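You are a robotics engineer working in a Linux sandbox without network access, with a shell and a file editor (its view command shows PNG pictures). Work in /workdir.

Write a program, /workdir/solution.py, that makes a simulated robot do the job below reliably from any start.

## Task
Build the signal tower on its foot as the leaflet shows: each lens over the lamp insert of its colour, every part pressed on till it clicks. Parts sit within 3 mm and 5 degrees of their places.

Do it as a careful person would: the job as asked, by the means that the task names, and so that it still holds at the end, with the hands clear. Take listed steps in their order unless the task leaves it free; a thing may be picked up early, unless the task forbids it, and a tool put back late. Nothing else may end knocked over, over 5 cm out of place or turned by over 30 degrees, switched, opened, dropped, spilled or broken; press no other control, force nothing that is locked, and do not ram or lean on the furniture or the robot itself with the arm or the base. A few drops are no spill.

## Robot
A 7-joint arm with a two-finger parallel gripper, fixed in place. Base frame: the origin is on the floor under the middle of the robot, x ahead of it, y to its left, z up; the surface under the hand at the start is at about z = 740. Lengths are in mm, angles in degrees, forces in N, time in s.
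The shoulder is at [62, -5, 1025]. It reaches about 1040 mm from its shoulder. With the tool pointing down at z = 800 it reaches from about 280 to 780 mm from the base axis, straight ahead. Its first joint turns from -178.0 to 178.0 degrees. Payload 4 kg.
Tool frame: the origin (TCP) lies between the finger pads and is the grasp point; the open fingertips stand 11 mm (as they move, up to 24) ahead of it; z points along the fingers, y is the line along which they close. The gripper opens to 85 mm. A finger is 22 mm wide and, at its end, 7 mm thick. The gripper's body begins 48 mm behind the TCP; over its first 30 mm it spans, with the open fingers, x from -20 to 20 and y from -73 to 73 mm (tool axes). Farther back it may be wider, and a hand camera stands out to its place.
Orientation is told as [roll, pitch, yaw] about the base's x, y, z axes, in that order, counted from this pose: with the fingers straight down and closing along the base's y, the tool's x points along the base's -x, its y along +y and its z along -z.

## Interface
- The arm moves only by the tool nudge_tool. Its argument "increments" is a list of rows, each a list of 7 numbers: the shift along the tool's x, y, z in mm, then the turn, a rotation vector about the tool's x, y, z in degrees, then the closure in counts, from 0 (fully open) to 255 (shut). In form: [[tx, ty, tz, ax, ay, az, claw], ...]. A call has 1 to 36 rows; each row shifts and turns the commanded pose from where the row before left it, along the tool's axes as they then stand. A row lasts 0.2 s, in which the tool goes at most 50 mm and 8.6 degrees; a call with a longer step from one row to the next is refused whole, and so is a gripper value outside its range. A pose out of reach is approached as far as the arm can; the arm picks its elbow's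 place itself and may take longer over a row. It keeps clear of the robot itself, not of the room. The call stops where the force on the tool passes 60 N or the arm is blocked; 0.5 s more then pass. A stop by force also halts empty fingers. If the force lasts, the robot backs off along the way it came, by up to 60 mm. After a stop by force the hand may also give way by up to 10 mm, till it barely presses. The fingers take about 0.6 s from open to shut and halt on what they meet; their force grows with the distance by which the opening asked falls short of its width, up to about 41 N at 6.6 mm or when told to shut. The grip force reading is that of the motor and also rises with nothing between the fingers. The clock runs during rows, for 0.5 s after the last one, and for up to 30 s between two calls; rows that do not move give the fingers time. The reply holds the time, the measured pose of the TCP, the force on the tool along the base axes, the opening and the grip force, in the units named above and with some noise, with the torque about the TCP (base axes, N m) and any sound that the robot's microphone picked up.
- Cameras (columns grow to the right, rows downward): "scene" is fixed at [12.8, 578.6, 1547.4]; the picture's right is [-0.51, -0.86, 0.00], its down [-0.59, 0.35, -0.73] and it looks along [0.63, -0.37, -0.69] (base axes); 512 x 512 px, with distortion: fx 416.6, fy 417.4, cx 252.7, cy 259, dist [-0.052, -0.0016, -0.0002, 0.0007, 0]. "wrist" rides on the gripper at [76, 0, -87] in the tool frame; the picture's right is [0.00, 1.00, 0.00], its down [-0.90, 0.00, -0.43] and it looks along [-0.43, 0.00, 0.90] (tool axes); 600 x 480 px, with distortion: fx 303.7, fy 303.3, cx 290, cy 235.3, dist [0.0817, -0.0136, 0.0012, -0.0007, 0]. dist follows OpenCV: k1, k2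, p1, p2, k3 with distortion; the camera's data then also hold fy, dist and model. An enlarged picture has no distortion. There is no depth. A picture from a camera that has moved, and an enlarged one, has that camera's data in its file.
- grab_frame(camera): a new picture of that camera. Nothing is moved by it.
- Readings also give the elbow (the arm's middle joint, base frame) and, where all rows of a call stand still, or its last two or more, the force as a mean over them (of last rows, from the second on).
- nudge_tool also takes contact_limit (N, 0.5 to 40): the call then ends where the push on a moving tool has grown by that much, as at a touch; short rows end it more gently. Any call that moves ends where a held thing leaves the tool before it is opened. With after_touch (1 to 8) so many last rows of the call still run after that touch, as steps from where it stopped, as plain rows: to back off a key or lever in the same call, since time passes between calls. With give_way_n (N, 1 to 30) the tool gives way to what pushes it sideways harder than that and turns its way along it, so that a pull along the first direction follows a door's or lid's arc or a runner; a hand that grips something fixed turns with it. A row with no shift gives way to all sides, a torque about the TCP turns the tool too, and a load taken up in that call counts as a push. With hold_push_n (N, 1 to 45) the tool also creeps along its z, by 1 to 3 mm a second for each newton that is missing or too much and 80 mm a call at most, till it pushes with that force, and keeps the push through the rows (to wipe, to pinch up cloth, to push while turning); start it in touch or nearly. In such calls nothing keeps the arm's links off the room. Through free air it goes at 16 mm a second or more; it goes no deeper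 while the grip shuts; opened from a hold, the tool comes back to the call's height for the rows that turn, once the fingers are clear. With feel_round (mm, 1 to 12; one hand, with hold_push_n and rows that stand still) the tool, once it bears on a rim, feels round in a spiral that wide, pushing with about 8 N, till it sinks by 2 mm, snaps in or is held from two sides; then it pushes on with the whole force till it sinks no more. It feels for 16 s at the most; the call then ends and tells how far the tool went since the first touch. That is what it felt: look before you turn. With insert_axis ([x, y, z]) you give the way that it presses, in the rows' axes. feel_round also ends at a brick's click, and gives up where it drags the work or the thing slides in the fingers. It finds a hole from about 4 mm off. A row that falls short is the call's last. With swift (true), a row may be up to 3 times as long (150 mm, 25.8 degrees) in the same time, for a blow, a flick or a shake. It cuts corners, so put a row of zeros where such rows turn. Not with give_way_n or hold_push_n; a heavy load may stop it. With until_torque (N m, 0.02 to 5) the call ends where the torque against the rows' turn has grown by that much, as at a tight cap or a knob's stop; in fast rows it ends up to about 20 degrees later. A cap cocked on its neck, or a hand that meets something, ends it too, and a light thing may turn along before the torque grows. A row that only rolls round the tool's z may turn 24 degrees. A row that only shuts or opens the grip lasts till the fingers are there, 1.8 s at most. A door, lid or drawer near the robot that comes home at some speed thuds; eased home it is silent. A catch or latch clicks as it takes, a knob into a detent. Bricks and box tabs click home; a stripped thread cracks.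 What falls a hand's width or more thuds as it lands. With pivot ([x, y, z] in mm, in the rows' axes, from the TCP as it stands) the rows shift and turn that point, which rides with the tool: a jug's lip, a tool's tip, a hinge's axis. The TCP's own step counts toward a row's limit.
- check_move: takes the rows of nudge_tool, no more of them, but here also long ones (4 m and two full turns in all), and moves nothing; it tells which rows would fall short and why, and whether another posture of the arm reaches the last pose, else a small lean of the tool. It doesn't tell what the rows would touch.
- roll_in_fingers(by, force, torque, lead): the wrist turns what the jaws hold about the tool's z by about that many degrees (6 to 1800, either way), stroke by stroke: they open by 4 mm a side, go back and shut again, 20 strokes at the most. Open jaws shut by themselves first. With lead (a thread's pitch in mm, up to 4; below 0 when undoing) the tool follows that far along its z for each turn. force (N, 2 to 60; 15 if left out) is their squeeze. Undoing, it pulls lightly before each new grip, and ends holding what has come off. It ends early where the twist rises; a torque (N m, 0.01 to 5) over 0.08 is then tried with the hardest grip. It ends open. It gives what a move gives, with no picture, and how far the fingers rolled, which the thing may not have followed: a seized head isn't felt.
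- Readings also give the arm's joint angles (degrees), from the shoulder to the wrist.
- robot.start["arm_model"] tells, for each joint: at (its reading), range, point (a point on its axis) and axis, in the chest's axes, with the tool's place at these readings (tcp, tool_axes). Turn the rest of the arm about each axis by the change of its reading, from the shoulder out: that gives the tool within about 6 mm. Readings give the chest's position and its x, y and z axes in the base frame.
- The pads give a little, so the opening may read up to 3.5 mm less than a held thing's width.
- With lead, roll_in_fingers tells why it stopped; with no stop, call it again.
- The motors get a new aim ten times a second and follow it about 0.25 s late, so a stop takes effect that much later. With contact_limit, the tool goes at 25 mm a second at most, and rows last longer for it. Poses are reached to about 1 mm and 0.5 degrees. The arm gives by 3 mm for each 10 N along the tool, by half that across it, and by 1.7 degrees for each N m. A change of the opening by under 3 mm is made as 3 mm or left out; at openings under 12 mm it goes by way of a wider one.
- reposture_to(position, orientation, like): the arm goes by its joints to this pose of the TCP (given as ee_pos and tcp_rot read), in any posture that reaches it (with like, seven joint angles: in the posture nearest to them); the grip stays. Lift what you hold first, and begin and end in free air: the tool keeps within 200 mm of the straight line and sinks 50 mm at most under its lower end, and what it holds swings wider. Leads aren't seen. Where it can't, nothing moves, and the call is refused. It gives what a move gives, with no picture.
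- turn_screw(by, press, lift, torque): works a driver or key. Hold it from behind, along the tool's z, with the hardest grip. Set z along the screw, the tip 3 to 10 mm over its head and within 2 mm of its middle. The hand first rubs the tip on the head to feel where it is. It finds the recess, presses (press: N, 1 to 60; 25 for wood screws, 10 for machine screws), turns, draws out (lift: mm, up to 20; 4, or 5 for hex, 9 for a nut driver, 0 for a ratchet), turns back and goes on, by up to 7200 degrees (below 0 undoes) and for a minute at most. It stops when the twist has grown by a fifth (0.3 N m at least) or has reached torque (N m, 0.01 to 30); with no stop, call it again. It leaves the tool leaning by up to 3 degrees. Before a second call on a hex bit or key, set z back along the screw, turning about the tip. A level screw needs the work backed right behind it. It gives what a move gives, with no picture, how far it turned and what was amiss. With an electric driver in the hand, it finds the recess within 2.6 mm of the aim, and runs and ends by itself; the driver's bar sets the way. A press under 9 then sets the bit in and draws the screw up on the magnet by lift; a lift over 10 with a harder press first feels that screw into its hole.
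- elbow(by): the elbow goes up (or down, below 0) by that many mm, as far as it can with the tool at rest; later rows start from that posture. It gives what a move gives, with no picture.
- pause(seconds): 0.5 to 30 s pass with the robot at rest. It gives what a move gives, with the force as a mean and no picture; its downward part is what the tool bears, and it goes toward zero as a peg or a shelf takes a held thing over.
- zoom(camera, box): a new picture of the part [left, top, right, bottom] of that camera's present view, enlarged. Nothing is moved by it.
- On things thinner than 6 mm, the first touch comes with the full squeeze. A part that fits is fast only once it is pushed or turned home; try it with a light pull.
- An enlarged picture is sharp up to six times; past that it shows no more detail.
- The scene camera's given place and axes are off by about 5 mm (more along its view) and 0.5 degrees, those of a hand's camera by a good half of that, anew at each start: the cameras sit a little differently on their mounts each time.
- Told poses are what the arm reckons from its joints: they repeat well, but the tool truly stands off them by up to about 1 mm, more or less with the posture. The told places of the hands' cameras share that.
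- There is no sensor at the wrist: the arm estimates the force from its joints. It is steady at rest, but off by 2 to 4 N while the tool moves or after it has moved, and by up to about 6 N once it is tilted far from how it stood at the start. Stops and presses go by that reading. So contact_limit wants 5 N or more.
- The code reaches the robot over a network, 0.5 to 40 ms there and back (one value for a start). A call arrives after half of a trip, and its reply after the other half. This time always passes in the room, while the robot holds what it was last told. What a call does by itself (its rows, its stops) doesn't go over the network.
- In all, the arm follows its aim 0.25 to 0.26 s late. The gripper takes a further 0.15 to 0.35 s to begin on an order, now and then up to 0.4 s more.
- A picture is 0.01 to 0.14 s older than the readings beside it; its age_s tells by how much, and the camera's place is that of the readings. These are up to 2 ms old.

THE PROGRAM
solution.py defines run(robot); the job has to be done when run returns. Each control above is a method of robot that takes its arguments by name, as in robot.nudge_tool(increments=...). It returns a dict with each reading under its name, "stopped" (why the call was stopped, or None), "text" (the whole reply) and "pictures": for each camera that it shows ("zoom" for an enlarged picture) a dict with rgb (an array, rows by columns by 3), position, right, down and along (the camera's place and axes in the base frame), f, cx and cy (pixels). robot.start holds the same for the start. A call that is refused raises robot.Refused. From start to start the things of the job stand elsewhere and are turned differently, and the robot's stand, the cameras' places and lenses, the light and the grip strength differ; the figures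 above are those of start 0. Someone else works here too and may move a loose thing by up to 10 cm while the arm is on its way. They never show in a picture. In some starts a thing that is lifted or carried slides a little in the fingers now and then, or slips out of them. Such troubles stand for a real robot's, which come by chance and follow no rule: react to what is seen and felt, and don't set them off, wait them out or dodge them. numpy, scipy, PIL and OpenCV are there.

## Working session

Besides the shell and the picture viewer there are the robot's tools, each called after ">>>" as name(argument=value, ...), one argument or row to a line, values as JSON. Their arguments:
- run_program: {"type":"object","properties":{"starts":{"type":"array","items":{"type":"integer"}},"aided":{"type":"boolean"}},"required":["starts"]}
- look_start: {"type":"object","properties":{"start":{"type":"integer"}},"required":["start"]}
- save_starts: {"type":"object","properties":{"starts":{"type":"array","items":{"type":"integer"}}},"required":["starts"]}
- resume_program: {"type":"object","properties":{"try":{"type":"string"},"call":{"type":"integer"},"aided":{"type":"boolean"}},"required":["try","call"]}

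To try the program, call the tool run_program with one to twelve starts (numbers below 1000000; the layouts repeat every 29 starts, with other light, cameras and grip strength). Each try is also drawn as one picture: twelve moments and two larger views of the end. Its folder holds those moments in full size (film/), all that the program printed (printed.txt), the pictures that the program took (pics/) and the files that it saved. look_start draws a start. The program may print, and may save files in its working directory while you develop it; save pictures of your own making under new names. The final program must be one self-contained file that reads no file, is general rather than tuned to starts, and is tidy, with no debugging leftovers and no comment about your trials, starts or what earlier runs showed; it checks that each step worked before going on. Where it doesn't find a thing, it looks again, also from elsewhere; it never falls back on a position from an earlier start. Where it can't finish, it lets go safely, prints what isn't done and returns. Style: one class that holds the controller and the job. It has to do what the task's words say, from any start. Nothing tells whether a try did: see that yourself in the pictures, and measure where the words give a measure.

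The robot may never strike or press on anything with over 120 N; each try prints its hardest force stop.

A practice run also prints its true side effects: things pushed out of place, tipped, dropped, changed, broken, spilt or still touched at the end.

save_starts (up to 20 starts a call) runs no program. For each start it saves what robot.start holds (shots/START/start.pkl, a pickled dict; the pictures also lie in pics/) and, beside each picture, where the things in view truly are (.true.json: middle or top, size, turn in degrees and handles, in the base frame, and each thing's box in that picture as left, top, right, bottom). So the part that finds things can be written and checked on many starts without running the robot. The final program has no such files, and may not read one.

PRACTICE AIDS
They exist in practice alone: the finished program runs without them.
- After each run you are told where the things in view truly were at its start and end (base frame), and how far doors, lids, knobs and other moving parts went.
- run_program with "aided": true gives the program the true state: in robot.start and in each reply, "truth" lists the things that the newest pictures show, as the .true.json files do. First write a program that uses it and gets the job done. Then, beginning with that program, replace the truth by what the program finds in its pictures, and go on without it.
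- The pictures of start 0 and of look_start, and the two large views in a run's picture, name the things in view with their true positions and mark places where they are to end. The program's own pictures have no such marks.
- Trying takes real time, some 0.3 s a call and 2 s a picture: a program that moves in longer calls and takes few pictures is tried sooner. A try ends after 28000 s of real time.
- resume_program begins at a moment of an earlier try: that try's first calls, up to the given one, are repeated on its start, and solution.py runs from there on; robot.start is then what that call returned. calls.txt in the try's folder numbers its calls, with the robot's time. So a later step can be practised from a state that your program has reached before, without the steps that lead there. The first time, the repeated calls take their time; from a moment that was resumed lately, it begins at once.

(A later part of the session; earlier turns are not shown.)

```bash
cd /workdir && sed -n 330,700p main.py
```

```text
        if lift and len(q):
            raised, awkward = self.postures(position + UP * lift, rotation)
            if not len(raised):
                return None, np.inf
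            apart = np.abs(q[:, None] - raised).max(2)
            cost = np.where(apart.min(1) < 25, np.maximum(cost, awkward[apart.argmin(1)]), np.inf)
        if not np.isfinite(cost).any():
            return None, np.inf
        cost = cost + .12 * np.abs(q - near).max(1)
        return q[cost.argmin()], cost.min()

    def give(self):
        """How far the arm gives, in mm per N, under a force from straight below."""
        chain = self.chain(self.joints)
        jacobian = np.cross(chain.axes[0], chain.tcp[0] - chain.places[0])
        return jacobian.T @ (JOINT_GIVE * jacobian[:, 2]) + TOOL_GIVE * UP

    # ------------------------------------------------------------ obstacles and travel
    def loose(self):
        """The parts that lie somewhere, known or not."""
        return [p for p in self.parts[len(self.built):] if not (self.held and p is self.held.part)]

    def rim(self):
        """The middle of the face that takes the next part."""
        shells = [p for p in self.built if p.kind != "insert"]
        return self.foot.base + UP * (self.foot.height + sum(p.height - p.sink for p in shells))

    def summit(self):
        """The middle of the tower's highest face."""
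        last = self.built[-1] if self.built else None
        return self.rim() + UP * (last.height - last.sink if last and last.kind == "insert" else 0)

    def obstacles(self, without=None):
        """Distance functions of all that stands on the table."""
        things = [cone(p.base, p.axis, p.height, p.radius) for p in self.loose()
                  if p.base is not None and p is not without]
        if self.foot.base is not None:
            base = self.foot.base
            things += [cone(base, UP, 16, 38), cone(base + UP * 16, UP, 12, 38, 27),
                       cone(base, UP, self.rim()[2] - base[2] - 7, 27),
                       cone(base, UP, self.rim()[2] - base[2], 27 if len(self.built) == len(ORDER) else 22.5),
                       cone(base, UP, self.summit()[2] - base[2], 10)]
        if self.plate_yaw is not None:
            things += [block(self.foot.base, self.plate_yaw, PLATE[0], PLATE[1], self.table + PLATE[2]),
                       block(self.foot.base, self.plate_yaw, PLATE[0] + 23, 12, self.table + PLATE[2])]
        if self.holder:
            things.append(block(*self.holder, self.table + HOLDER_HEIGHT))
        if self.leaflet:
            things.append(self.leaflet_distance)
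        return things

    def leaflet_distance(self, points):
        middle, yaw, half_width = self.leaflet
        offset = points - middle
        behind = offset @ heading(yaw)
        return np.max([offset[..., 2] * np.sin(LEAFLET.lean) - behind * np.cos(LEAFLET.lean),
                       np.abs(offset @ heading(yaw + 90)) - half_width,
                       offset[..., 2] - LEAFLET.height], axis=0) - 6

    @staticmethod
    def clearance(points, obstacles):
        return min((distance(points).min() for distance in obstacles), default=np.inf)

    @staticmethod
    def hull_points(part, base, axis):
        """Points on the cylinder round a part."""
        u, v = square_to(axis)
        ring = np.array([heading(a)[:2] for a in range(0, 360, 30)]) @ [u, v] * part.radius
        return np.vstack([base + axis * s + ring for s in np.linspace(0, part.height, 4)])

    def arm_clearance(self, joints, obstacles):
        """The room that is left round the upper arm and the forearm."""
        places = self.chain(joints).places
        share = np.linspace(0, 1, 9)[:, None, None]
        points = np.concatenate([places[:, i] + share * (places[:, j] - places[:, i]) for i, j in ((0, 3), (3, 5))])
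        return min(self.clearance(points, obstacles), points[..., 2].min() - self.table) - 55

    def hop_is_free(self, start, goal, points, obstacles, margin):
        """Whether the straight way in joint angles keeps clear, and near the straight line."""
        steps = int(np.abs(goal - start).max() / 2.5) + 3
        joints = np.linspace(start, goal, steps)
        chain = self.chain(joints)
        if chain.tcp[:, 2].min() < chain.tcp[[0, -1], 2].min() - 30:
            return False
        swept = chain.tcp[:, None] + points @ chain.tool.transpose(0, 2, 1)
        room = np.min([distance(swept).min(1) for distance in obstacles] + [swept[..., 2].min(1) - self.table], 0)
        away = np.minimum(*(np.linalg.norm(swept - swept[end], axis=2).max(1) + 5 * room[end] for end in (0, -1)))
        return (room > np.clip(away / 6, 0, margin)).all() and self.arm_clearance(joints, obstacles) > 0

    def ways_up(self, position, rotation, joints):
        """Ways to get clear from a pose: straight up by some height, then back from the shoulder."""
        ways = []
        for height in (0, 40, 90, 150, 220, 300):
            if height:
                raised, _ = self.postures(position + UP * height, rotation)
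                apart = np.abs(raised - joints).max(1)
                if not len(raised) or apart.min() > 35:
                    break
                joints = raised[apart.argmin()]
            ways += [Record(height=height, joints=joints, back=joints - lean * np.eye(7)[1], cost=height + 16 * lean)
                     for lean in (0, 7, 14, 24) if not lean or joints[1] - lean > -5]
        return ways

    def travel(self, position, rotation, joints, opening=None):
        """Goes to a pose in a given posture, as high as needed; an empty hand is set to an opening."""
        points = hand_points(self.opening)
        if self.held:
            points = np.vstack([points, self.hull_points(self.held.part, self.held.base, self.held.axis)])
        elif opening is not None:
            points = np.vstack([points, hand_points(opening)])[::2]
        obstacles = self.obstacles()
        ends = [[way for way in self.ways_up(*end) if self.hop_is_free(way.joints, way.back, points, obstacles, 0)]
                for end in ((self.position, self.rotation, self.joints), (position, rotation, joints))]
        for up, down in sorted(product(*ends), key=lambda pair: pair[0].cost + pair[1].cost):
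            if self.hop_is_free(up.back, down.back, points, obstacles, 22):
                break
        else:
            return False
        if up.height and not self.move(self.aim[0] + UP * up.height):
            return False
        if opening is not None:
            self.grip(opening)
        for way in (up, down):
            chain = self.chain(way.back)
            if way.cost > way.height and not self.hop(chain.tcp[0], chain.tool[0], way.back):
                return False
        return (self.hop(position + UP * down.height, rotation, down.joints)
                and (not down.height or self.move(position, rotation)))

    def hop(self, position, rotation, joints):
        """One move by the joints. A move that is refused is halved, and at last made in rows."""
        angles = Rotation.from_matrix(rotation @ TOOL_DOWN).as_euler("xyz", degrees=True)
        if np.abs(joints - self.joints).max() < 12:
            return self.move(position, rotation)
        try:
            reply = self.robot.reposture_to(position=position.tolist(), orientation=angles.tolist(),
                                            like=joints.tolist())
        except self.robot.Refused:
            halfway = (self.joints + joints) / 2
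            chain = self.chain(halfway)
            if not self.hop(chain.tcp[0], chain.tool[0], halfway):
                return False
            if np.abs(joints - self.joints).max() > 1.5 * np.abs(joints - halfway).max():
                return self.move(position, rotation)
            return self.hop(position, rotation, joints)
        self.aim = (position, rotation)
        return self.read(reply)

    def visit(self, position, rotation):
        """Travels with the hand open to a pose in free air, in the best posture."""
        joints, _ = self.posture(position, rotation, self.joints)
        points = position + hand_points(OPEN) @ rotation.T
        return (joints is not None and self.clearance(points, self.obstacles()) > 5
                and self.travel(position, rotation, joints, OPEN))

    # ------------------------------------------------------------ pictures
    @staticmethod
    def camera_of(picture):
        return Record(eye=np.array(picture["position"], float),
                      axes=np.column_stack([picture["right"], picture["down"], picture["along"]]),
                      focal=np.array([picture["f"], picture.get("fy", picture["f"])]),
                      centre=np.array([picture["cx"], picture["cy"]]),
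                      dist=np.array(picture.get("dist", np.zeros(5)), float),
                      size=np.array(picture["rgb"].shape[1::-1]))

    @staticmethod
    def project(camera, points):
        local = (points - camera.eye) @ camera.axes
        xy = local[..., :2] / np.maximum(local[..., 2:], 1)
        if camera.dist.any():
            k1, k2, p1, p2, _ = camera.dist
            r2 = np.minimum((xy ** 2).sum(-1, keepdims=True), 3)
            xy = xy * (1 + k1 * r2 + k2 * r2 ** 2 + 2 * (xy @ [p2, p1])[..., None]) + r2 * [p2, p1]
        return xy * camera.focal + camera.centre

    @staticmethod
    def rays(camera, pixels):
        xy = cv2.undistortPoints(((pixels - camera.centre) / camera.focal).reshape(-1, 1, 2),
                                 np.eye(3), camera.dist)[:, 0]
        return unit(np.c_[xy, np.ones(len(xy))]) @ camera.axes.T

    def on_level(self, camera, pixels, height):
        """Where the rays through some pixels meet a level plane."""
        rays = self.rays(camera, pixels)
        return camera.eye + rays * ((height - camera.eye[2]) / np.minimum(rays[:, 2], -.05))[:, None]

    def look(self, at=None, radius=0):
        """A view of the wrist camera: the whole picture, or the ball round a place enlarged."""
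        if at is None:
            return self.view_of(self.robot.grab_frame(camera="wrist")["pictures"]["wrist"])
        local = self.rotation.T @ (at - self.position)
        pixels = self.project(self.mount, local + radius * np.vstack([np.eye(3), -np.eye(3)]))
        half = max(np.ptp(pixels, axis=0).max() / 2, 40) * np.array([1.25, 1])
        half = half * min(1, (self.mount.size / 2 / half).min())
        middle = np.clip(pixels.mean(0), half, self.mount.size - half)
        box = np.r_[middle - half, middle + half].tolist()
        return self.view_of(self.robot.zoom(camera="wrist", box=box)["pictures"]["zoom"])

    def view_of(self, picture):
        """A picture's corrected camera, with a channel for each colour and one for brightness."""
        view = self.camera_of(picture)
        view.eye = view.eye + self.rotation @ self.mount_shift
        view.axes = Rotation.from_rotvec(self.rotation @ self.mount_turn).as_matrix() @ view.axes
        view.position, view.rotation, view.boxes = self.position, self.rotation, hand_boxes(self.opening)
        view.boxes[0, 0, 1] += 1.5
        view.boxes[4, 1, 1] -= 1.5
        view.boxes[8, 1, 2] = -55
        rgb = cv2.GaussianBlur(picture["rgb"].astype(np.float32), (0, 0), .7)
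        if self.white is None:
            self.white = np.median(rgb[rgb.shape[0] // 4:rgb.shape[0] // 2].reshape(-1, 3), axis=0)
        red, green, blue = view.planes = np.ascontiguousarray((rgb / self.white).transpose(2, 0, 1), np.float32)
        view.value = np.maximum(np.maximum(red, green), blue)
        view.chroma = (red - (green + blue) / 2 + .866j * (green - blue)) / (view.value + .1)
        hue = np.angle(view.chroma, deg=True)
        strength = np.minimum(np.abs(view.chroma), .35)
        view.channels = np.stack([strength * np.maximum(1 - ((hue - middle) / width) ** 4, 0)
                                  for middle, width in HUES] + [np.log(view.value + .1)])
        return view

    @staticmethod
    def hand_depth(view, rays):
        return cast_boxes(view.rotation.T @ (view.eye - view.position), rays @ view.rotation, view.boxes)

    # ------------------------------------------------------------ fitting outlines
    def edges(self, view, segments, base, axis, others):
        """The edges that a solid shows in a view, and the contrast to expect across each."""
        u, v = square_to(axis)
        offset = view.eye - base
        angles = np.linspace(0, 2 * np.pi, 48, endpoint=False)[:, None]
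        points, tangents = [], []
        for s, r in np.unique(np.vstack([segments[:, :2], segments[:, 2:4]]).round(1), axis=0):
            if r > 0:
                points.append(base + s * axis + r * (np.cos(angles) * u + np.sin(angles) * v))
                tangents.append(np.cos(angles) * v - np.sin(angles) * u)
        for s1, r1, s2, r2, _ in segments[segments[:, 2] - segments[:, 0] > 3]:
            cosine = (r1 + (r2 - r1) / (s2 - s1) * (offset @ axis - s1)) / np.hypot(offset @ u, offset @ v)
            count = int((s2 - s1) / r1 * 8) + 1
            share = (np.arange(count)[:, None] + .5) / count
            for sign in (-1, 1) if abs(cosine) < 1 else ():
                angle = np.arctan2(offset @ v, offset @ u) + sign * np.arccos(cosine)
                out = np.cos(angle) * u + np.sin(angle) * v
                line = (s2 - s1) * axis + (r2 - r1) * out
                points.append(base + s1 * axis + r1 * out + share * line)
                tangents.append(np.tile(unit(line), (count, 1)))
        points = np.vstack(points)
        distance = np.linalg.norm(points - view.eye, axis=1)
        normals = np.cross(unit(points - view.eye), np.vstack(tangents))
        length, normals = np.linalg.norm(normals, axis=1), unit(normals)
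        rays = unit(np.vstack([points - .12 * normals, points + .12 * normals]) - view.eye)
        depth, material = (x.reshape(2, -1) for x in cast_solid(view.eye, rays, segments, base, axis))
        real = (depth.max(0) > distance - 1.5) & (material[0] != material[1])
        points, normals, distance, length = points[real], normals[real], distance[real], length[real]
        rays, depth, material = rays[np.tile(real, 2)], depth[:, real], material[:, real]
        pixels = self.project(view, points)
        seen = ((pixels > 3) & (pixels < view.size - 4)).all(1)
        local = (points - view.position) @ view.rotation
        pad = view.boxes[0]
        mirrored = (np.abs(np.abs(local[:, 1]) - pad[0, 1]) < 4) & (np.abs(normals @ view.rotation[:, 1]) > .8)
        mirrored &= (np.abs(local[:, 0]) < 16) & (local[:, 2] < pad[1, 2] + 3)
        hits = [cast_solid(view.eye, rays, *other) for other in others]
        for other_depth, other_material in hits + [(self.hand_depth(view, rays), np.full(len(rays), BLACK))]:
            other_depth, other_material = other_depth.reshape(2, -1), other_material.reshape(2, -1)
            seen &= other_depth.min(0) > distance - 1.5
            material = np.where(other_depth < depth, other_material, material)
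            depth = np.minimum(depth, other_depth)
        keep = seen & ~mirrored & (material[0] != material[1])
        a, b = material[:, keep] % TOP
        first = np.where(a == b, GREY, np.minimum(a, b))
        step = (self.project(view, points + normals) - pixels)[keep]
        return Record(points=points[keep], normals=normals[keep], pixels=pixels[keep], step=step,
                      length=length[keep] * np.where(a == b, .5, 1), scale=np.linalg.norm(step, axis=1),
                      channel=np.minimum(first, BLACK), faint=first == GREY,
                      gain=np.where(a < b, 1, -1) / np.select([first < BLACK, first == BLACK], [.22, -.3], .1),
                      seen=length[seen].sum() / max(length.sum(), 1))

    @staticmethod
    def across(image, edges, pixels, gap, *layer):
        """A picture's values a gap to either side of edges that lie at pixels (edge, trial, 2)."""
        half = (edges.step * np.maximum(gap, 1 / edges.scale)[:, None])[:, None]
        return [map_coordinates(image, [*layer, p[..., 1], p[..., 0]], order=1, mode="nearest")
                for p in (pixels - half, pixels + half)]

    def contrast(self, view, edges, pixels, gap):
        """The contrast between materials across edges, as a share of the expected one."""
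        layer = np.broadcast_to(edges.channel[:, None], pixels.shape[:2])
        a, b = self.across(view.channels, edges, pixels, np.maximum(gap, 1.4 / edges.scale), layer)
        contrast = (a - b) * edges.gain[:, None]
        return np.where(edges.faint[:, None], np.abs(contrast), contrast)

    def sharpness(self, view, edges, pixels, gap):
        """The step in colour across edges."""
        return np.linalg.norm([np.subtract(*self.across(plane, edges, pixels, gap)) for plane in view.planes], axis=0)

    def vote(self, view, segments, base, axis, shifts, others):
        """The best place for a solid on a grid of two deviations along the first two shifts."""
        edges = self.edges(view, segments, base, axis, others)
        if len(edges.points) < 12:
            return 0, base
        grid = np.array(list(product(np.linspace(-2, 2, 13), repeat=2)))
        motion = np.stack([self.project(view, edges.points + shift) - edges.pixels for shift in shifts[:2]], 1)
        contrast = self.contrast(view, edges, edges.pixels[:, None] + grid @ motion, np.linalg.norm(shifts[0]) / 3)
        score = np.average(np.clip(contrast, -.5, 1), 0, edges.length) - .004 * (grid ** 2).sum(1)
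        return score.max(), base + grid[score.argmax()] @ shifts[:2]

    def refine(self, view, segments, guess, base, axis, shifts, turns, others, windows):
        """Moves a solid onto the edges within ever narrower windows, held back towards a guess."""
        count, total = len(shifts), len(shifts) + len(turns)
        state = np.r_[np.linalg.lstsq(shifts.T, base - guess, rcond=None)[0], np.zeros(len(turns))]
        trials, information = np.linspace(-1, 1, 17), np.eye(total)
        for window in windows:
            edges = self.edges(view, segments, base, axis, others)
            if len(edges.points) < 12:
                return Record(base=base, axis=axis, score=0, seen=0)
            reach = np.maximum(window, 2.2 / edges.scale)
            offsets = reach[:, None] * trials
            pixels = edges.pixels[:, None] + offsets[..., None] * edges.step[:, None]
            response = (self.sharpness(view, edges, pixels, reach / 8)
                        * np.clip(2 * self.contrast(view, edges, pixels, max(window / 3, .6)), 0, 1))
            strength = response.max(1)
            peak = np.maximum(response - .6 * strength[:, None], 0) ** 2 * (1.1 - trials ** 2)
            miss = (peak * offsets).sum(1) / (peak.sum(1) + 1e-12)
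            pivot = edges.points.mean(0)
            jacobian = np.c_[edges.normals @ shifts.T, np.cross(edges.points - pivot, edges.normals) @ turns.T]
            trust = (np.minimum(strength / .08, 1) ** 2 * edges.length / reach ** 2
                     * np.where(edges.faint | (edges.channel == BRASS), 1.2, 3.6))
            change = np.zeros(total)
            for _ in range(4):
                weight = trust / (1 + ((miss - jacobian @ change) * 3 / reach) ** 2)
                information = jacobian.T @ (weight[:, None] * jacobian) + np.eye(total)
                change = np.linalg.solve(information, jacobian.T @ (weight * miss) - state)
            state = state + change
            rotation = Rotation.from_rotvec(change[count:] @ turns).as_matrix()
            base, axis = pivot + rotation @ (base - pivot) + change[:count] @ shifts, rotation @ axis
        edges = self.edges(view, segments, base, axis, others)
        support = np.clip(self.contrast(view, edges, edges.pixels[:, None], .5), 0, 1)
        sharp = np.minimum(self.sharpness(view, edges, edges.pixels[:, None], .15) / .1, support)
        return Record(base=base, axis=axis, score=edges.length @ (support + sharp)[:, 0] / max(2 * edges.length.sum(), 44),
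                      seen=edges.seen, covariance=shifts.T @ np.linalg.inv(information)[:count, :count] @ shifts)

    def fit(self, view, segments, guesses, shifts, turns=lambda axis: [], others=()):
        """The pose that suits a view best.

        guesses are (base, axis) pairs; shifts, and turns(axis) in degrees, are
        the ways in which the truth may differ from them, one deviation long.
        """
        shifts = np.array(shifts, float)
        wide = max(np.linalg.norm(shifts[0]) / 2, 2) * np.array([1, .7, .45])
        votes = sorted(((*self.vote(view, segments, base, axis, shifts, others), base, axis)
                        for base, axis in guesses), key=lambda vote: -vote[0])
        starts = [(guess, base, axis, wide) for score, base, guess, axis in votes[:4] if score >= votes[0][0] - .2]
        if len(guesses) <= 2:
            starts += [(guesses[0][0], *guesses[0], windows) for windows in (wide, [])]
        fits = [self.refine(view, segments, guess, base, axis, shifts, np.radians(turns(axis)).reshape(-1, 3),
                            others, [*windows, .7, .5, .35, .3]) for guess, base, axis, windows in starts]
        return max(fits, key=lambda fit: fit.score)

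    # ------------------------------------------------------------ finding things
    def tower(self):
        """The foot with what is built on it, as one solid."""
        segments, level = [self.foot.segments], self.foot.height
        for part in self.built:
            segments.append(part.segments + (level - part.sink) * np.array([1, 0, 1, 0, 0]))
            level += 0 if part.kind == "insert" else part.height - part.sink
        return np.vstack(segments), self.foot.base, UP

    def solids_near(self, place, without=None):
        """The solids that may hide what is at a place."""
        solids = [(p.segments, p.base, p.axis) for p in self.loose() if p.base is not None and p is not without
                  and np.linalg.norm(p.base - place) < 130]
        if self.foot.base is not None and without is not self.foot and np.linalg.norm(self.foot.base - place) < 300:
            solids.append(self.tower())
```

```bash
cd /workdir && sed -n 700,1030p main.py
```

```text
            solids.append(self.tower())
        return solids

    def floor_at(self, place):
        """The height of what a part would lie on below a place."""
        if self.plate_yaw is not None and cone(self.rim() - UP * 5, UP, 60, 27)(place) < 0:
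            return self.rim()[2]
        if self.plate_yaw is not None and block(self.foot.base, self.plate_yaw, *PLATE[:2], np.inf)(place) < 2:
            return self.table + PLATE[2]
        if self.holder and block(*self.holder, np.inf)(place) < -3:
            return self.table + HOLDER_HEIGHT
        return self.table

    def fit_resting(self, view, part, guesses, spread, height=0):
        """Fits a part that stands or lies, from guesses that are good to a spread in mm."""
        def turns(axis):
            return [] if abs(axis[2]) > .9 else [UP * 8, square_to(axis)[0] * 2 * height]
        return self.fit(view, part.segments, guesses, [[spread, 0, 0], [0, spread, 0], [0, 0, height + 1e-3]],
                        turns, self.solids_near(guesses[0][0], part))

    def rests(self, view, part, pixel, axes):
        """Poses with the given axes in which a part would rest with its middle at a pixel."""
        poses = []
        for axis in axes:
            above = (part.radius if abs(axis[2]) < .9 else part.middle if axis[2] > 0
                     else part.height - part.middle)
            floors = [self.table]
            if self.plate_yaw is not None:
                floors = {self.floor_at(self.on_level(view, pixel[None], level + above)[0])
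                          for level in (self.table + PLATE[2], self.rim()[2])}
            poses += [(self.on_level(view, pixel[None], floor + above)[0] - axis * part.middle, axis)
                      for floor in floors]
        return poses

    def seeds(self, view, mask, smallest, largest):
        """The middles of those blobs on the table whose half width lies in a range of mm."""
        depth = cv2.GaussianBlur(cv2.distanceTransform(mask.astype(np.uint8), cv2.DIST_L2, 5), (0, 0), 1)
        rows, columns = np.nonzero((depth == maximum_filter(depth, 7)) & (depth > 1.2))
        found = []
        for i in np.argsort(-depth[rows, columns])[:60]:
            pixel, radius = np.array([columns[i], rows[i]], float), depth[rows[i], columns[i]]
            place = self.on_level(view, pixel[None], self.table + 15)[0]
            width = radius * ((place - view.eye) @ view.axes[:, 2]) / view.focal[0]
            on_leaflet = self.leaflet and self.leaflet_distance(np.linspace(view.eye, place, 30)).min() < -20
            if (smallest < width < largest and np.linalg.norm(place[:2]) < 1050 and not on_leaflet
                    and all(np.linalg.norm(pixel - other) > 1.5 * size for other, size in found)):
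                found.append((pixel, radius))
        return [pixel for pixel, _ in found[:4]]

    def unexplained(self, view, wanted):
        """The pixels that show neither the hand, the leaflet nor a thing that is already placed."""
        mask = view.beyond_hand.copy()
        outlines = [view.paper] if view.paper is not None else []
        for part in self.loose():
            if part.base is not None:
                outlines.append(self.project(view, self.hull_points(part, part.base, part.axis)))
        if self.foot.base is not None and wanted.colour == BLACK:
            shaft = Record(radius=27, height=self.rim()[2] - self.table)
            outlines += [self.project(view, self.hull_points(solid, self.foot.base, UP))
                         for solid in (shaft, Record(radius=38, height=16))]
        for outline in outlines:
            cv2.fillConvexPoly(mask, cv2.convexHull(np.clip(outline, -2000, 2000).round().astype(np.int32)), 0)
        return mask > 0

    def detect(self, view, part):
        """Looks for a part anywhere in a whole picture and notes its pose."""
        def closed(mask, size=5):
            return cv2.morphologyEx(mask.astype(np.uint8), cv2.MORPH_CLOSE, np.ones((size, size))) > 0

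        brightness = view.value / view.level
        if part.kind == "cap":
            around = cv2.medianBlur(np.clip(brightness * 128, 0, 255).astype(np.uint8), 121) / 128
            mask, widths = (brightness > 1.06 * around) & (np.abs(view.chroma) < .06), (5, 34)
        elif part.colour == BLACK:
            mask = (brightness < .6) & (np.abs(view.chroma) < .15)
            if part is self.foot:
                mask |= (view.channels[BRASS] > .2) & (brightness < 1.3)
            mask, widths = closed(mask, 3), (17, 50)
        else:
            mask, widths = closed(view.channels[part.colour] > .2), (4, 16 if part.kind == "insert" else 36)
        lying = [heading(a) for a in range(0, 360, 15)]
        families = [lying, [UP, -UP]] if part.kind == "insert" else [[UP]] if part is self.foot else [[UP], [-UP] + lying]
        seeds = self.seeds(view, mask & self.unexplained(view, part), *widths)
        for axes in families:
            fits = [self.fit_resting(view, part, self.rests(view, part, pixel, axes), part.radius / 2.2)
                    for pixel in seeds]
            fits = [fit for fit in fits if fit.score > .6 and fit.seen > .7]
            if fits:
                best = max(fits, key=lambda fit: fit.score)
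                part.base, part.axis = best.base, best.axis
                if self.plate_yaw is not None and (part.kind == "insert" or best.axis[2] < .9):
                    self.inspect(part, lying + [UP, -UP])
                return

    def inspect(self, part, axes=None, spread=2.5):
        """Measures a resting part in an enlarged picture; one that isn't there becomes unknown."""
        middle = part.base + part.axis * part.middle
        view = self.look(middle, np.hypot(part.radius, part.height / 2) + 4 * spread)
        if axes:
            guesses = self.rests(view, part, self.project(view, middle), axes)
        else:
            both_ways = part.kind == "insert" and abs(part.axis[2]) < .9
            guesses = [(middle - axis * part.middle, axis) for axis in (part.axis, -part.axis)[:1 + both_ways]]
        fit = self.fit_resting(view, part, guesses, spread, height=.7)
        if fit.seen < .45:
            return True
        if fit.score < .68:
            middle = fit.base + fit.axis * part.middle
            axes = [turn(side, lean) @ fit.axis for side in square_to(fit.axis) for lean in (-12, 0, 12)]
            sight = unit(middle - view.eye)
            leaning = self.fit(view, part.segments, [(middle - axis * part.middle, axis) for axis in axes],
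                               [*np.multiply(square_to(sight), spread), 5 * sight],
                               lambda axis: np.multiply(square_to(axis), 8), self.solids_near(middle, part))
            fit = leaning if leaning.score > fit.score + .1 else fit
        part.base, part.axis = (fit.base, fit.axis) if fit.score > .55 else (None, None)
        return part.base is not None

    def scan(self):
        """Takes a whole picture and brings all that it shows up to date."""
        view = self.look()
        pixels = np.mgrid[2:view.size[1]:4, 2:view.size[0]:4][::-1].reshape(2, -1).T
        free = ~np.isfinite(self.hand_depth(view, self.rays(view, pixels))).reshape(view.size[::-1] // 4)
        view.beyond_hand = cv2.resize(cv2.erode(free.astype(np.uint8), np.ones((3, 3))), tuple(view.size))
        view.level = np.median(view.value[(view.beyond_hand > 0) & (np.abs(view.chroma) < .03) & (view.value > .6)])
        self.find_paper(view)
        self.find_holder(view)
        for part in self.loose():
            if part.base is not None:
                fit = self.fit_resting(view, part, [(part.base, part.axis)], 3)
                if fit.seen > .75 and fit.score < .5:
                    part.base = None
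                elif fit.seen > .75 and fit.score > .7:
                    part.base, part.axis = fit.base, fit.axis
        rank = ["lens", "foot", "insert", "buzzer", "cap"]
        for part in sorted(self.loose() + [self.foot], key=lambda p: rank.index(p.kind)):
            if part.base is None:
                self.detect(view, part)

    def find_paper(self, view):
        """Notes the outline of the leaflet, which is brighter and warmer than the table."""
        warmth = cv2.GaussianBlur((view.chroma * np.exp(-.7j)).real, (0, 0), 2)
        mask = (view.value > 1.18 * view.level) & (warmth > .012) & (warmth < .15) & (view.beyond_hand > 0)
        mask = cv2.morphologyEx(mask.astype(np.uint8), cv2.MORPH_OPEN, np.ones((5, 5)))
        count, labels, stats, _ = cv2.connectedComponentsWithStats(cv2.dilate(mask, np.ones((9, 9))))
        view.paper = None
        if count > 1 and stats[1:, 4].max() > 1500:
            view.paper = np.argwhere((labels == stats[1:, 4].argmax() + 1) & (mask > 0))[::3, ::-1].astype(float)
            self.paper.append(self.on_level(view, view.paper, self.table))

    def place_leaflet(self):
        """Takes the longest straight side of the paper that faces the robot as its ground edge."""
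        points = np.vstack(self.paper or [np.zeros((0, 3))])
        points = points[np.linalg.norm(points - self.middle, axis=1) < 750]
        if len(points) < 100:
            return
        sides = []
        for yaw in azimuth(points.mean(0)) + np.arange(-50, 50.5, 1):
            behind = points @ heading(yaw)
            front = np.percentile(behind, .2)
            edge = points[behind < front + 12] @ heading(yaw + 90)
            sides.append((len(np.unique(edge // 15)), -np.ptp(behind), yaw, front, *np.percentile(edge, [1, 99])))
        _, _, yaw, front, low, high = max(sides)
        middle = heading(yaw) * front + heading(yaw + 90) * (low + high) / 2 + UP * self.table
        self.leaflet = (middle, yaw, max(LEAFLET.width - (high - low) / 2, LEAFLET.width / 2) + 10)

    def find_holder(self, view):
        """Notes the wooden insert holder, where it is seen whole."""
        mask = (view.channels[BRASS] > .22) & (view.value > .95 * view.level)
        mask = cv2.morphologyEx(mask.astype(np.uint8), cv2.MORPH_OPEN, np.ones((3, 3)))
        for contour in cv2.findContours(mask, cv2.RETR_EXTERNAL, cv2.CHAIN_APPROX_NONE)[0]:
            points = self.on_level(view, contour[:, 0].astype(float), self.table + HOLDER_HEIGHT)
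            (x, y), (length, width), yaw = cv2.minAreaRect(points[:, :2].astype(np.float32))
            if width > length:
                length, width, yaw = width, length, yaw + 90
            if 188 < length < 220 and 36 < width < 60:
                self.holder = (np.array([x, y, self.table]), yaw, length / 2 + 1, width / 2 + 1)

    def find_plate(self, views):
        """Finds how the foot's plate is turned, from the contrast along its sides."""
        share = np.linspace(-.95, .95, 40)[:, None]
        scores = {}
        for yaw, view in product(range(180), views):
            for long, wide, side in ((0, 1, 0), (1, 0, 90), (0, 1, 180), (1, 0, 270)):
                out = heading(yaw + side)
                line = self.foot.base + UP * PLATE[2] + out * PLATE[long] + share * heading(yaw + side + 90) * PLATE[wide]
                across = self.project(view, line[:, None] + np.linspace(-2, 2, 5)[:, None] * out)
                profile = map_coordinates(view.channels[BLACK], [across[..., 1], across[..., 0]], order=1, mode="nearest")
                scores[yaw] = scores.get(yaw, 0) + np.abs(np.median(np.diff(profile), axis=0)).sum()
        self.plate_yaw = max(scores, key=scores.get)

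    def survey(self, wanted, least=1):
        """Looks over the table from above, from ever more places, till the wanted things are found."""
        places = [(0, 550, 40), (-28, 550, 40), (28, 550, 40), (14, 470, 16), (-14, 470, 16), (-42, 510, 28),
                  (42, 510, 28), (14, 700, 42), (-14, 700, 42), (-62, 540, 36), (62, 540, 36)]
        for count, (side, radius, tilt) in enumerate(places, 1):
            towards = azimuth(self.middle) + side
            if self.visit(heading(towards) * radius + UP * (self.table + 340), tool_frame(tilt, towards)):
                self.scan()
            if count >= least and all(part.base is not None for part in wanted):
                return True
        return False

    def calibrate(self):
        """Measures the foot from several sides, which also tells how the camera sits on its mount."""
        rows, values, views = [], [], []
        outwards = azimuth(self.foot.base)
        for side, tilt, distance, aside in ((0, 35, 280, 170), (-90, 0, 65, 0), (-90, 30, 110, 0), (0, 0, 55, 0),
                                            (0, 35, 70, 0), (90, 30, 110, 0), (90, 0, 65, 0), (0, 35, 280, -170)):
            rotation = tool_frame(tilt, outwards + side)
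            if not self.visit(self.rim() + rotation @ [0, aside, -distance], rotation):
                continue
            view = self.look(self.foot.base + UP * 20, 75)
            fit = self.fit(view, self.foot.segments, [(self.foot.base, UP)], np.diag([5, 5, 5]),
                           others=self.solids_near(self.foot.base, self.foot))
            if fit.score < .55:
                continue
            lever = np.cross(np.eye(3), self.rotation.T @ (fit.base - view.eye)).T
            root = np.linalg.cholesky(np.linalg.inv(fit.covariance + .4 ** 2 * np.eye(3))).T
            rows.append(root @ np.c_[np.eye(3), -self.rotation, -self.rotation @ lever])
            values.append(root @ (fit.base - self.foot.base))
            views.append(view)
        if len(views) < 3:
            raise RuntimeError("the foot could not be measured")
        prior = np.diag(1 / np.array([50, 50, 1, 3, 3, 3, .006, .006, .006]))
        solution = np.linalg.lstsq(np.vstack(rows + [prior]), np.concatenate(values + [np.zeros(9)]), rcond=None)[0]
        self.foot.base = self.foot.base + solution[:3]
        self.mount_shift, self.mount_turn = solution[3:6], solution[6:]
        self.table = self.foot.base[2]
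        for view in views:
            view.eye = view.eye + view.rotation @ self.mount_shift
            view.axes = Rotation.from_rotvec(view.rotation @ self.mount_turn).as_matrix() @ view.axes
        self.find_plate([view for view in views if np.linalg.norm(view.eye - self.foot.base) < 350])

    # ------------------------------------------------------------ planning grips
    def seat(self, part):
        """Where the base of the next part belongs."""
        return self.rim() - UP * part.sink

    def is_seated(self, part):
        return (part.base is not None and np.linalg.norm(part.base - self.seat(part)) < 5
                and angle_between(part.axis, UP) < 8)

    def goals(self, part, aside):
        """Where a part may be put, best first: on the tower, or on a free spot for a better grip."""
        spots = np.array([heading(azimuth(self.middle) + side) * radius + UP * self.table
                          for side in range(-45, 46, 3) for radius in range(440, 700, 20)])
        things = self.obstacles(part)
        room = np.min([distance(spots + UP * 10) for distance in things], 0)
        outside = [max(-cv2.pointPolygonTest(self.area, (x, y), True), 0) for x, y, _ in spots]
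        spot = spots[np.argmax(np.minimum(room, 110) - 2 * np.array(outside)
                               + .2 * np.minimum(np.linalg.norm(spots - self.foot.base, axis=1), 250)
                               - .1 * np.abs(np.linalg.norm(spots[:, :2], axis=1) - 560))]
        goals = [] if aside else [Record(base=self.seat(part), axis=UP, cost=0, on_tower=True)]
        if part.kind != "insert":
            goals.append(Record(base=spot, axis=UP, cost=200, on_tower=False))
        for side in (0, 45, -45, 90, -90, 135, -135):
            axis = heading(azimuth(spot) + 180 + side)
            goals.append(Record(base=spot + UP * part.radius - axis * part.middle, axis=axis,
                                cost=250 + abs(side) / 2, on_tower=False))
        return goals

    def room_for(self, position, rotation, openings, obstacles):
        """The room between the hand and each obstacle; the hand's body keeps a few mm more."""
        local = np.vstack([hand_points(opening) for opening in openings])
        points, spare = position + local @ rotation.T, 4 * (local[:, 2] < -40)
        if (points[:, 2] - 2 * spare).min() < self.table + 1:
            return np.array([-np.inf])
        return np.array([(distance(points) - spare).min() for distance in obstacles])

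    def choose(self, options, without, gaps, limit=np.inf):
        """The cheapest of some tool poses that the arm reaches from above with the hand clear.

        An option has a position, a rotation, the width between the fingers, a lift
        and a cost. The chosen one also gets an opening and its joints when lifted.
        """
        obstacles, best = self.obstacles(without), None
        for option in sorted(options, key=lambda option: option.cost):
            if option.cost >= limit:
                break
            joints, awkward = self.posture(option.position + UP * option.lift, option.rotation,
                                           self.joints, -option.lift)
            for gap in gaps:
                cost, opening = option.cost + awkward + 9 * (gaps[0] - gap), option.width + 2 * gap
                if cost >= limit:
                    break
                room = self.room_for(option.position, option.rotation, (option.width, opening), obstacles)
                cost += (.5 * np.maximum(10 - room, 0) ** 2 + 25 * np.maximum(2.5 - room, 0)).sum()
                if room.min() > .5 and cost < limit and self.arm_clearance(joints, obstacles) > 10:
                    best, limit = Record(**{**vars(option), "cost": cost}, opening=opening, joints=joints), cost
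        return best

    def plan_place(self, hold, goals, limit=np.inf):
        """The tool pose that brings a part, held in a given way, to the first goal that allows it."""
        for goal in goals:
            options = []
            for rotation in rolls(goal.axis, hold.axis):
                tilt, position = angle_between(rotation[:, 2], -UP), goal.base - rotation @ hold.base
                if goal.on_tower and tilt < 95:
                    lift, drop = self.summit()[2] + hold.part.radius - goal.base[2], 0
                    cost = 60 * ((rotation @ self.mount.eye)[2] < 0)
                elif not goal.on_tower and tilt < 62:
                    lowest = position[2] + (hand_points(hold.width) @ rotation[2]).min()
                    lift, drop = 65, np.clip(self.table + 1.5 - lowest, 0, 10)
                    cost = 15 * drop
                else:
                    continue
                options.append(Record(position=position + UP * drop, rotation=rotation, width=hold.width, lift=lift,
                                      goal=Record(base=goal.base + UP * drop, axis=goal.axis, on_tower=goal.on_tower),
                                      cost=goal.cost + cost + tilt ** 2 / 80))
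            best = self.choose(options, hold.part, [5], limit)
            if best:
                return best
        return None

    def holds_of(self, part, rotation):
        """How a resting part best lies between the pads of a tool so turned, and ways near their edges."""
        axis, up = rotation.T @ part.axis, rotation[2]
        by_ends = abs(axis[1]) > .7
        width, level = (part.height, part.height / 2) if by_ends else (2 * part.radius, np.mean(part.band))
        line = (np.arange(-6, 7)[:, None] * np.array([1., 0, 0]) if by_ends
                else (np.arange(*part.band)[:, None] + .5 - level) * axis)
        tip = fingertip(width)
        middles = np.mgrid[-14:15, 0:1, -30:9:.5].reshape(3, -1).T + UP * tip
        contact = middles[:, None] + line
        touching = (np.abs(contact[..., 0]) < 9.5) & (np.abs(contact[..., 2] - tip + 18) < 17)
        overlap = touching.sum(1)
        centre = (contact * touching[..., None]).sum(1) / np.maximum(overlap, 1)[:, None]
        bases = middles - axis * level
        corners = np.array(list(product((-11, 11), (-width / 2 - 7, width / 2 + 7), [tip])))
        floor = self.floor_at(part.base + part.axis * part.middle)
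        over_floor = (corners @ up).min() - bases @ up + part.base[2] - floor
```

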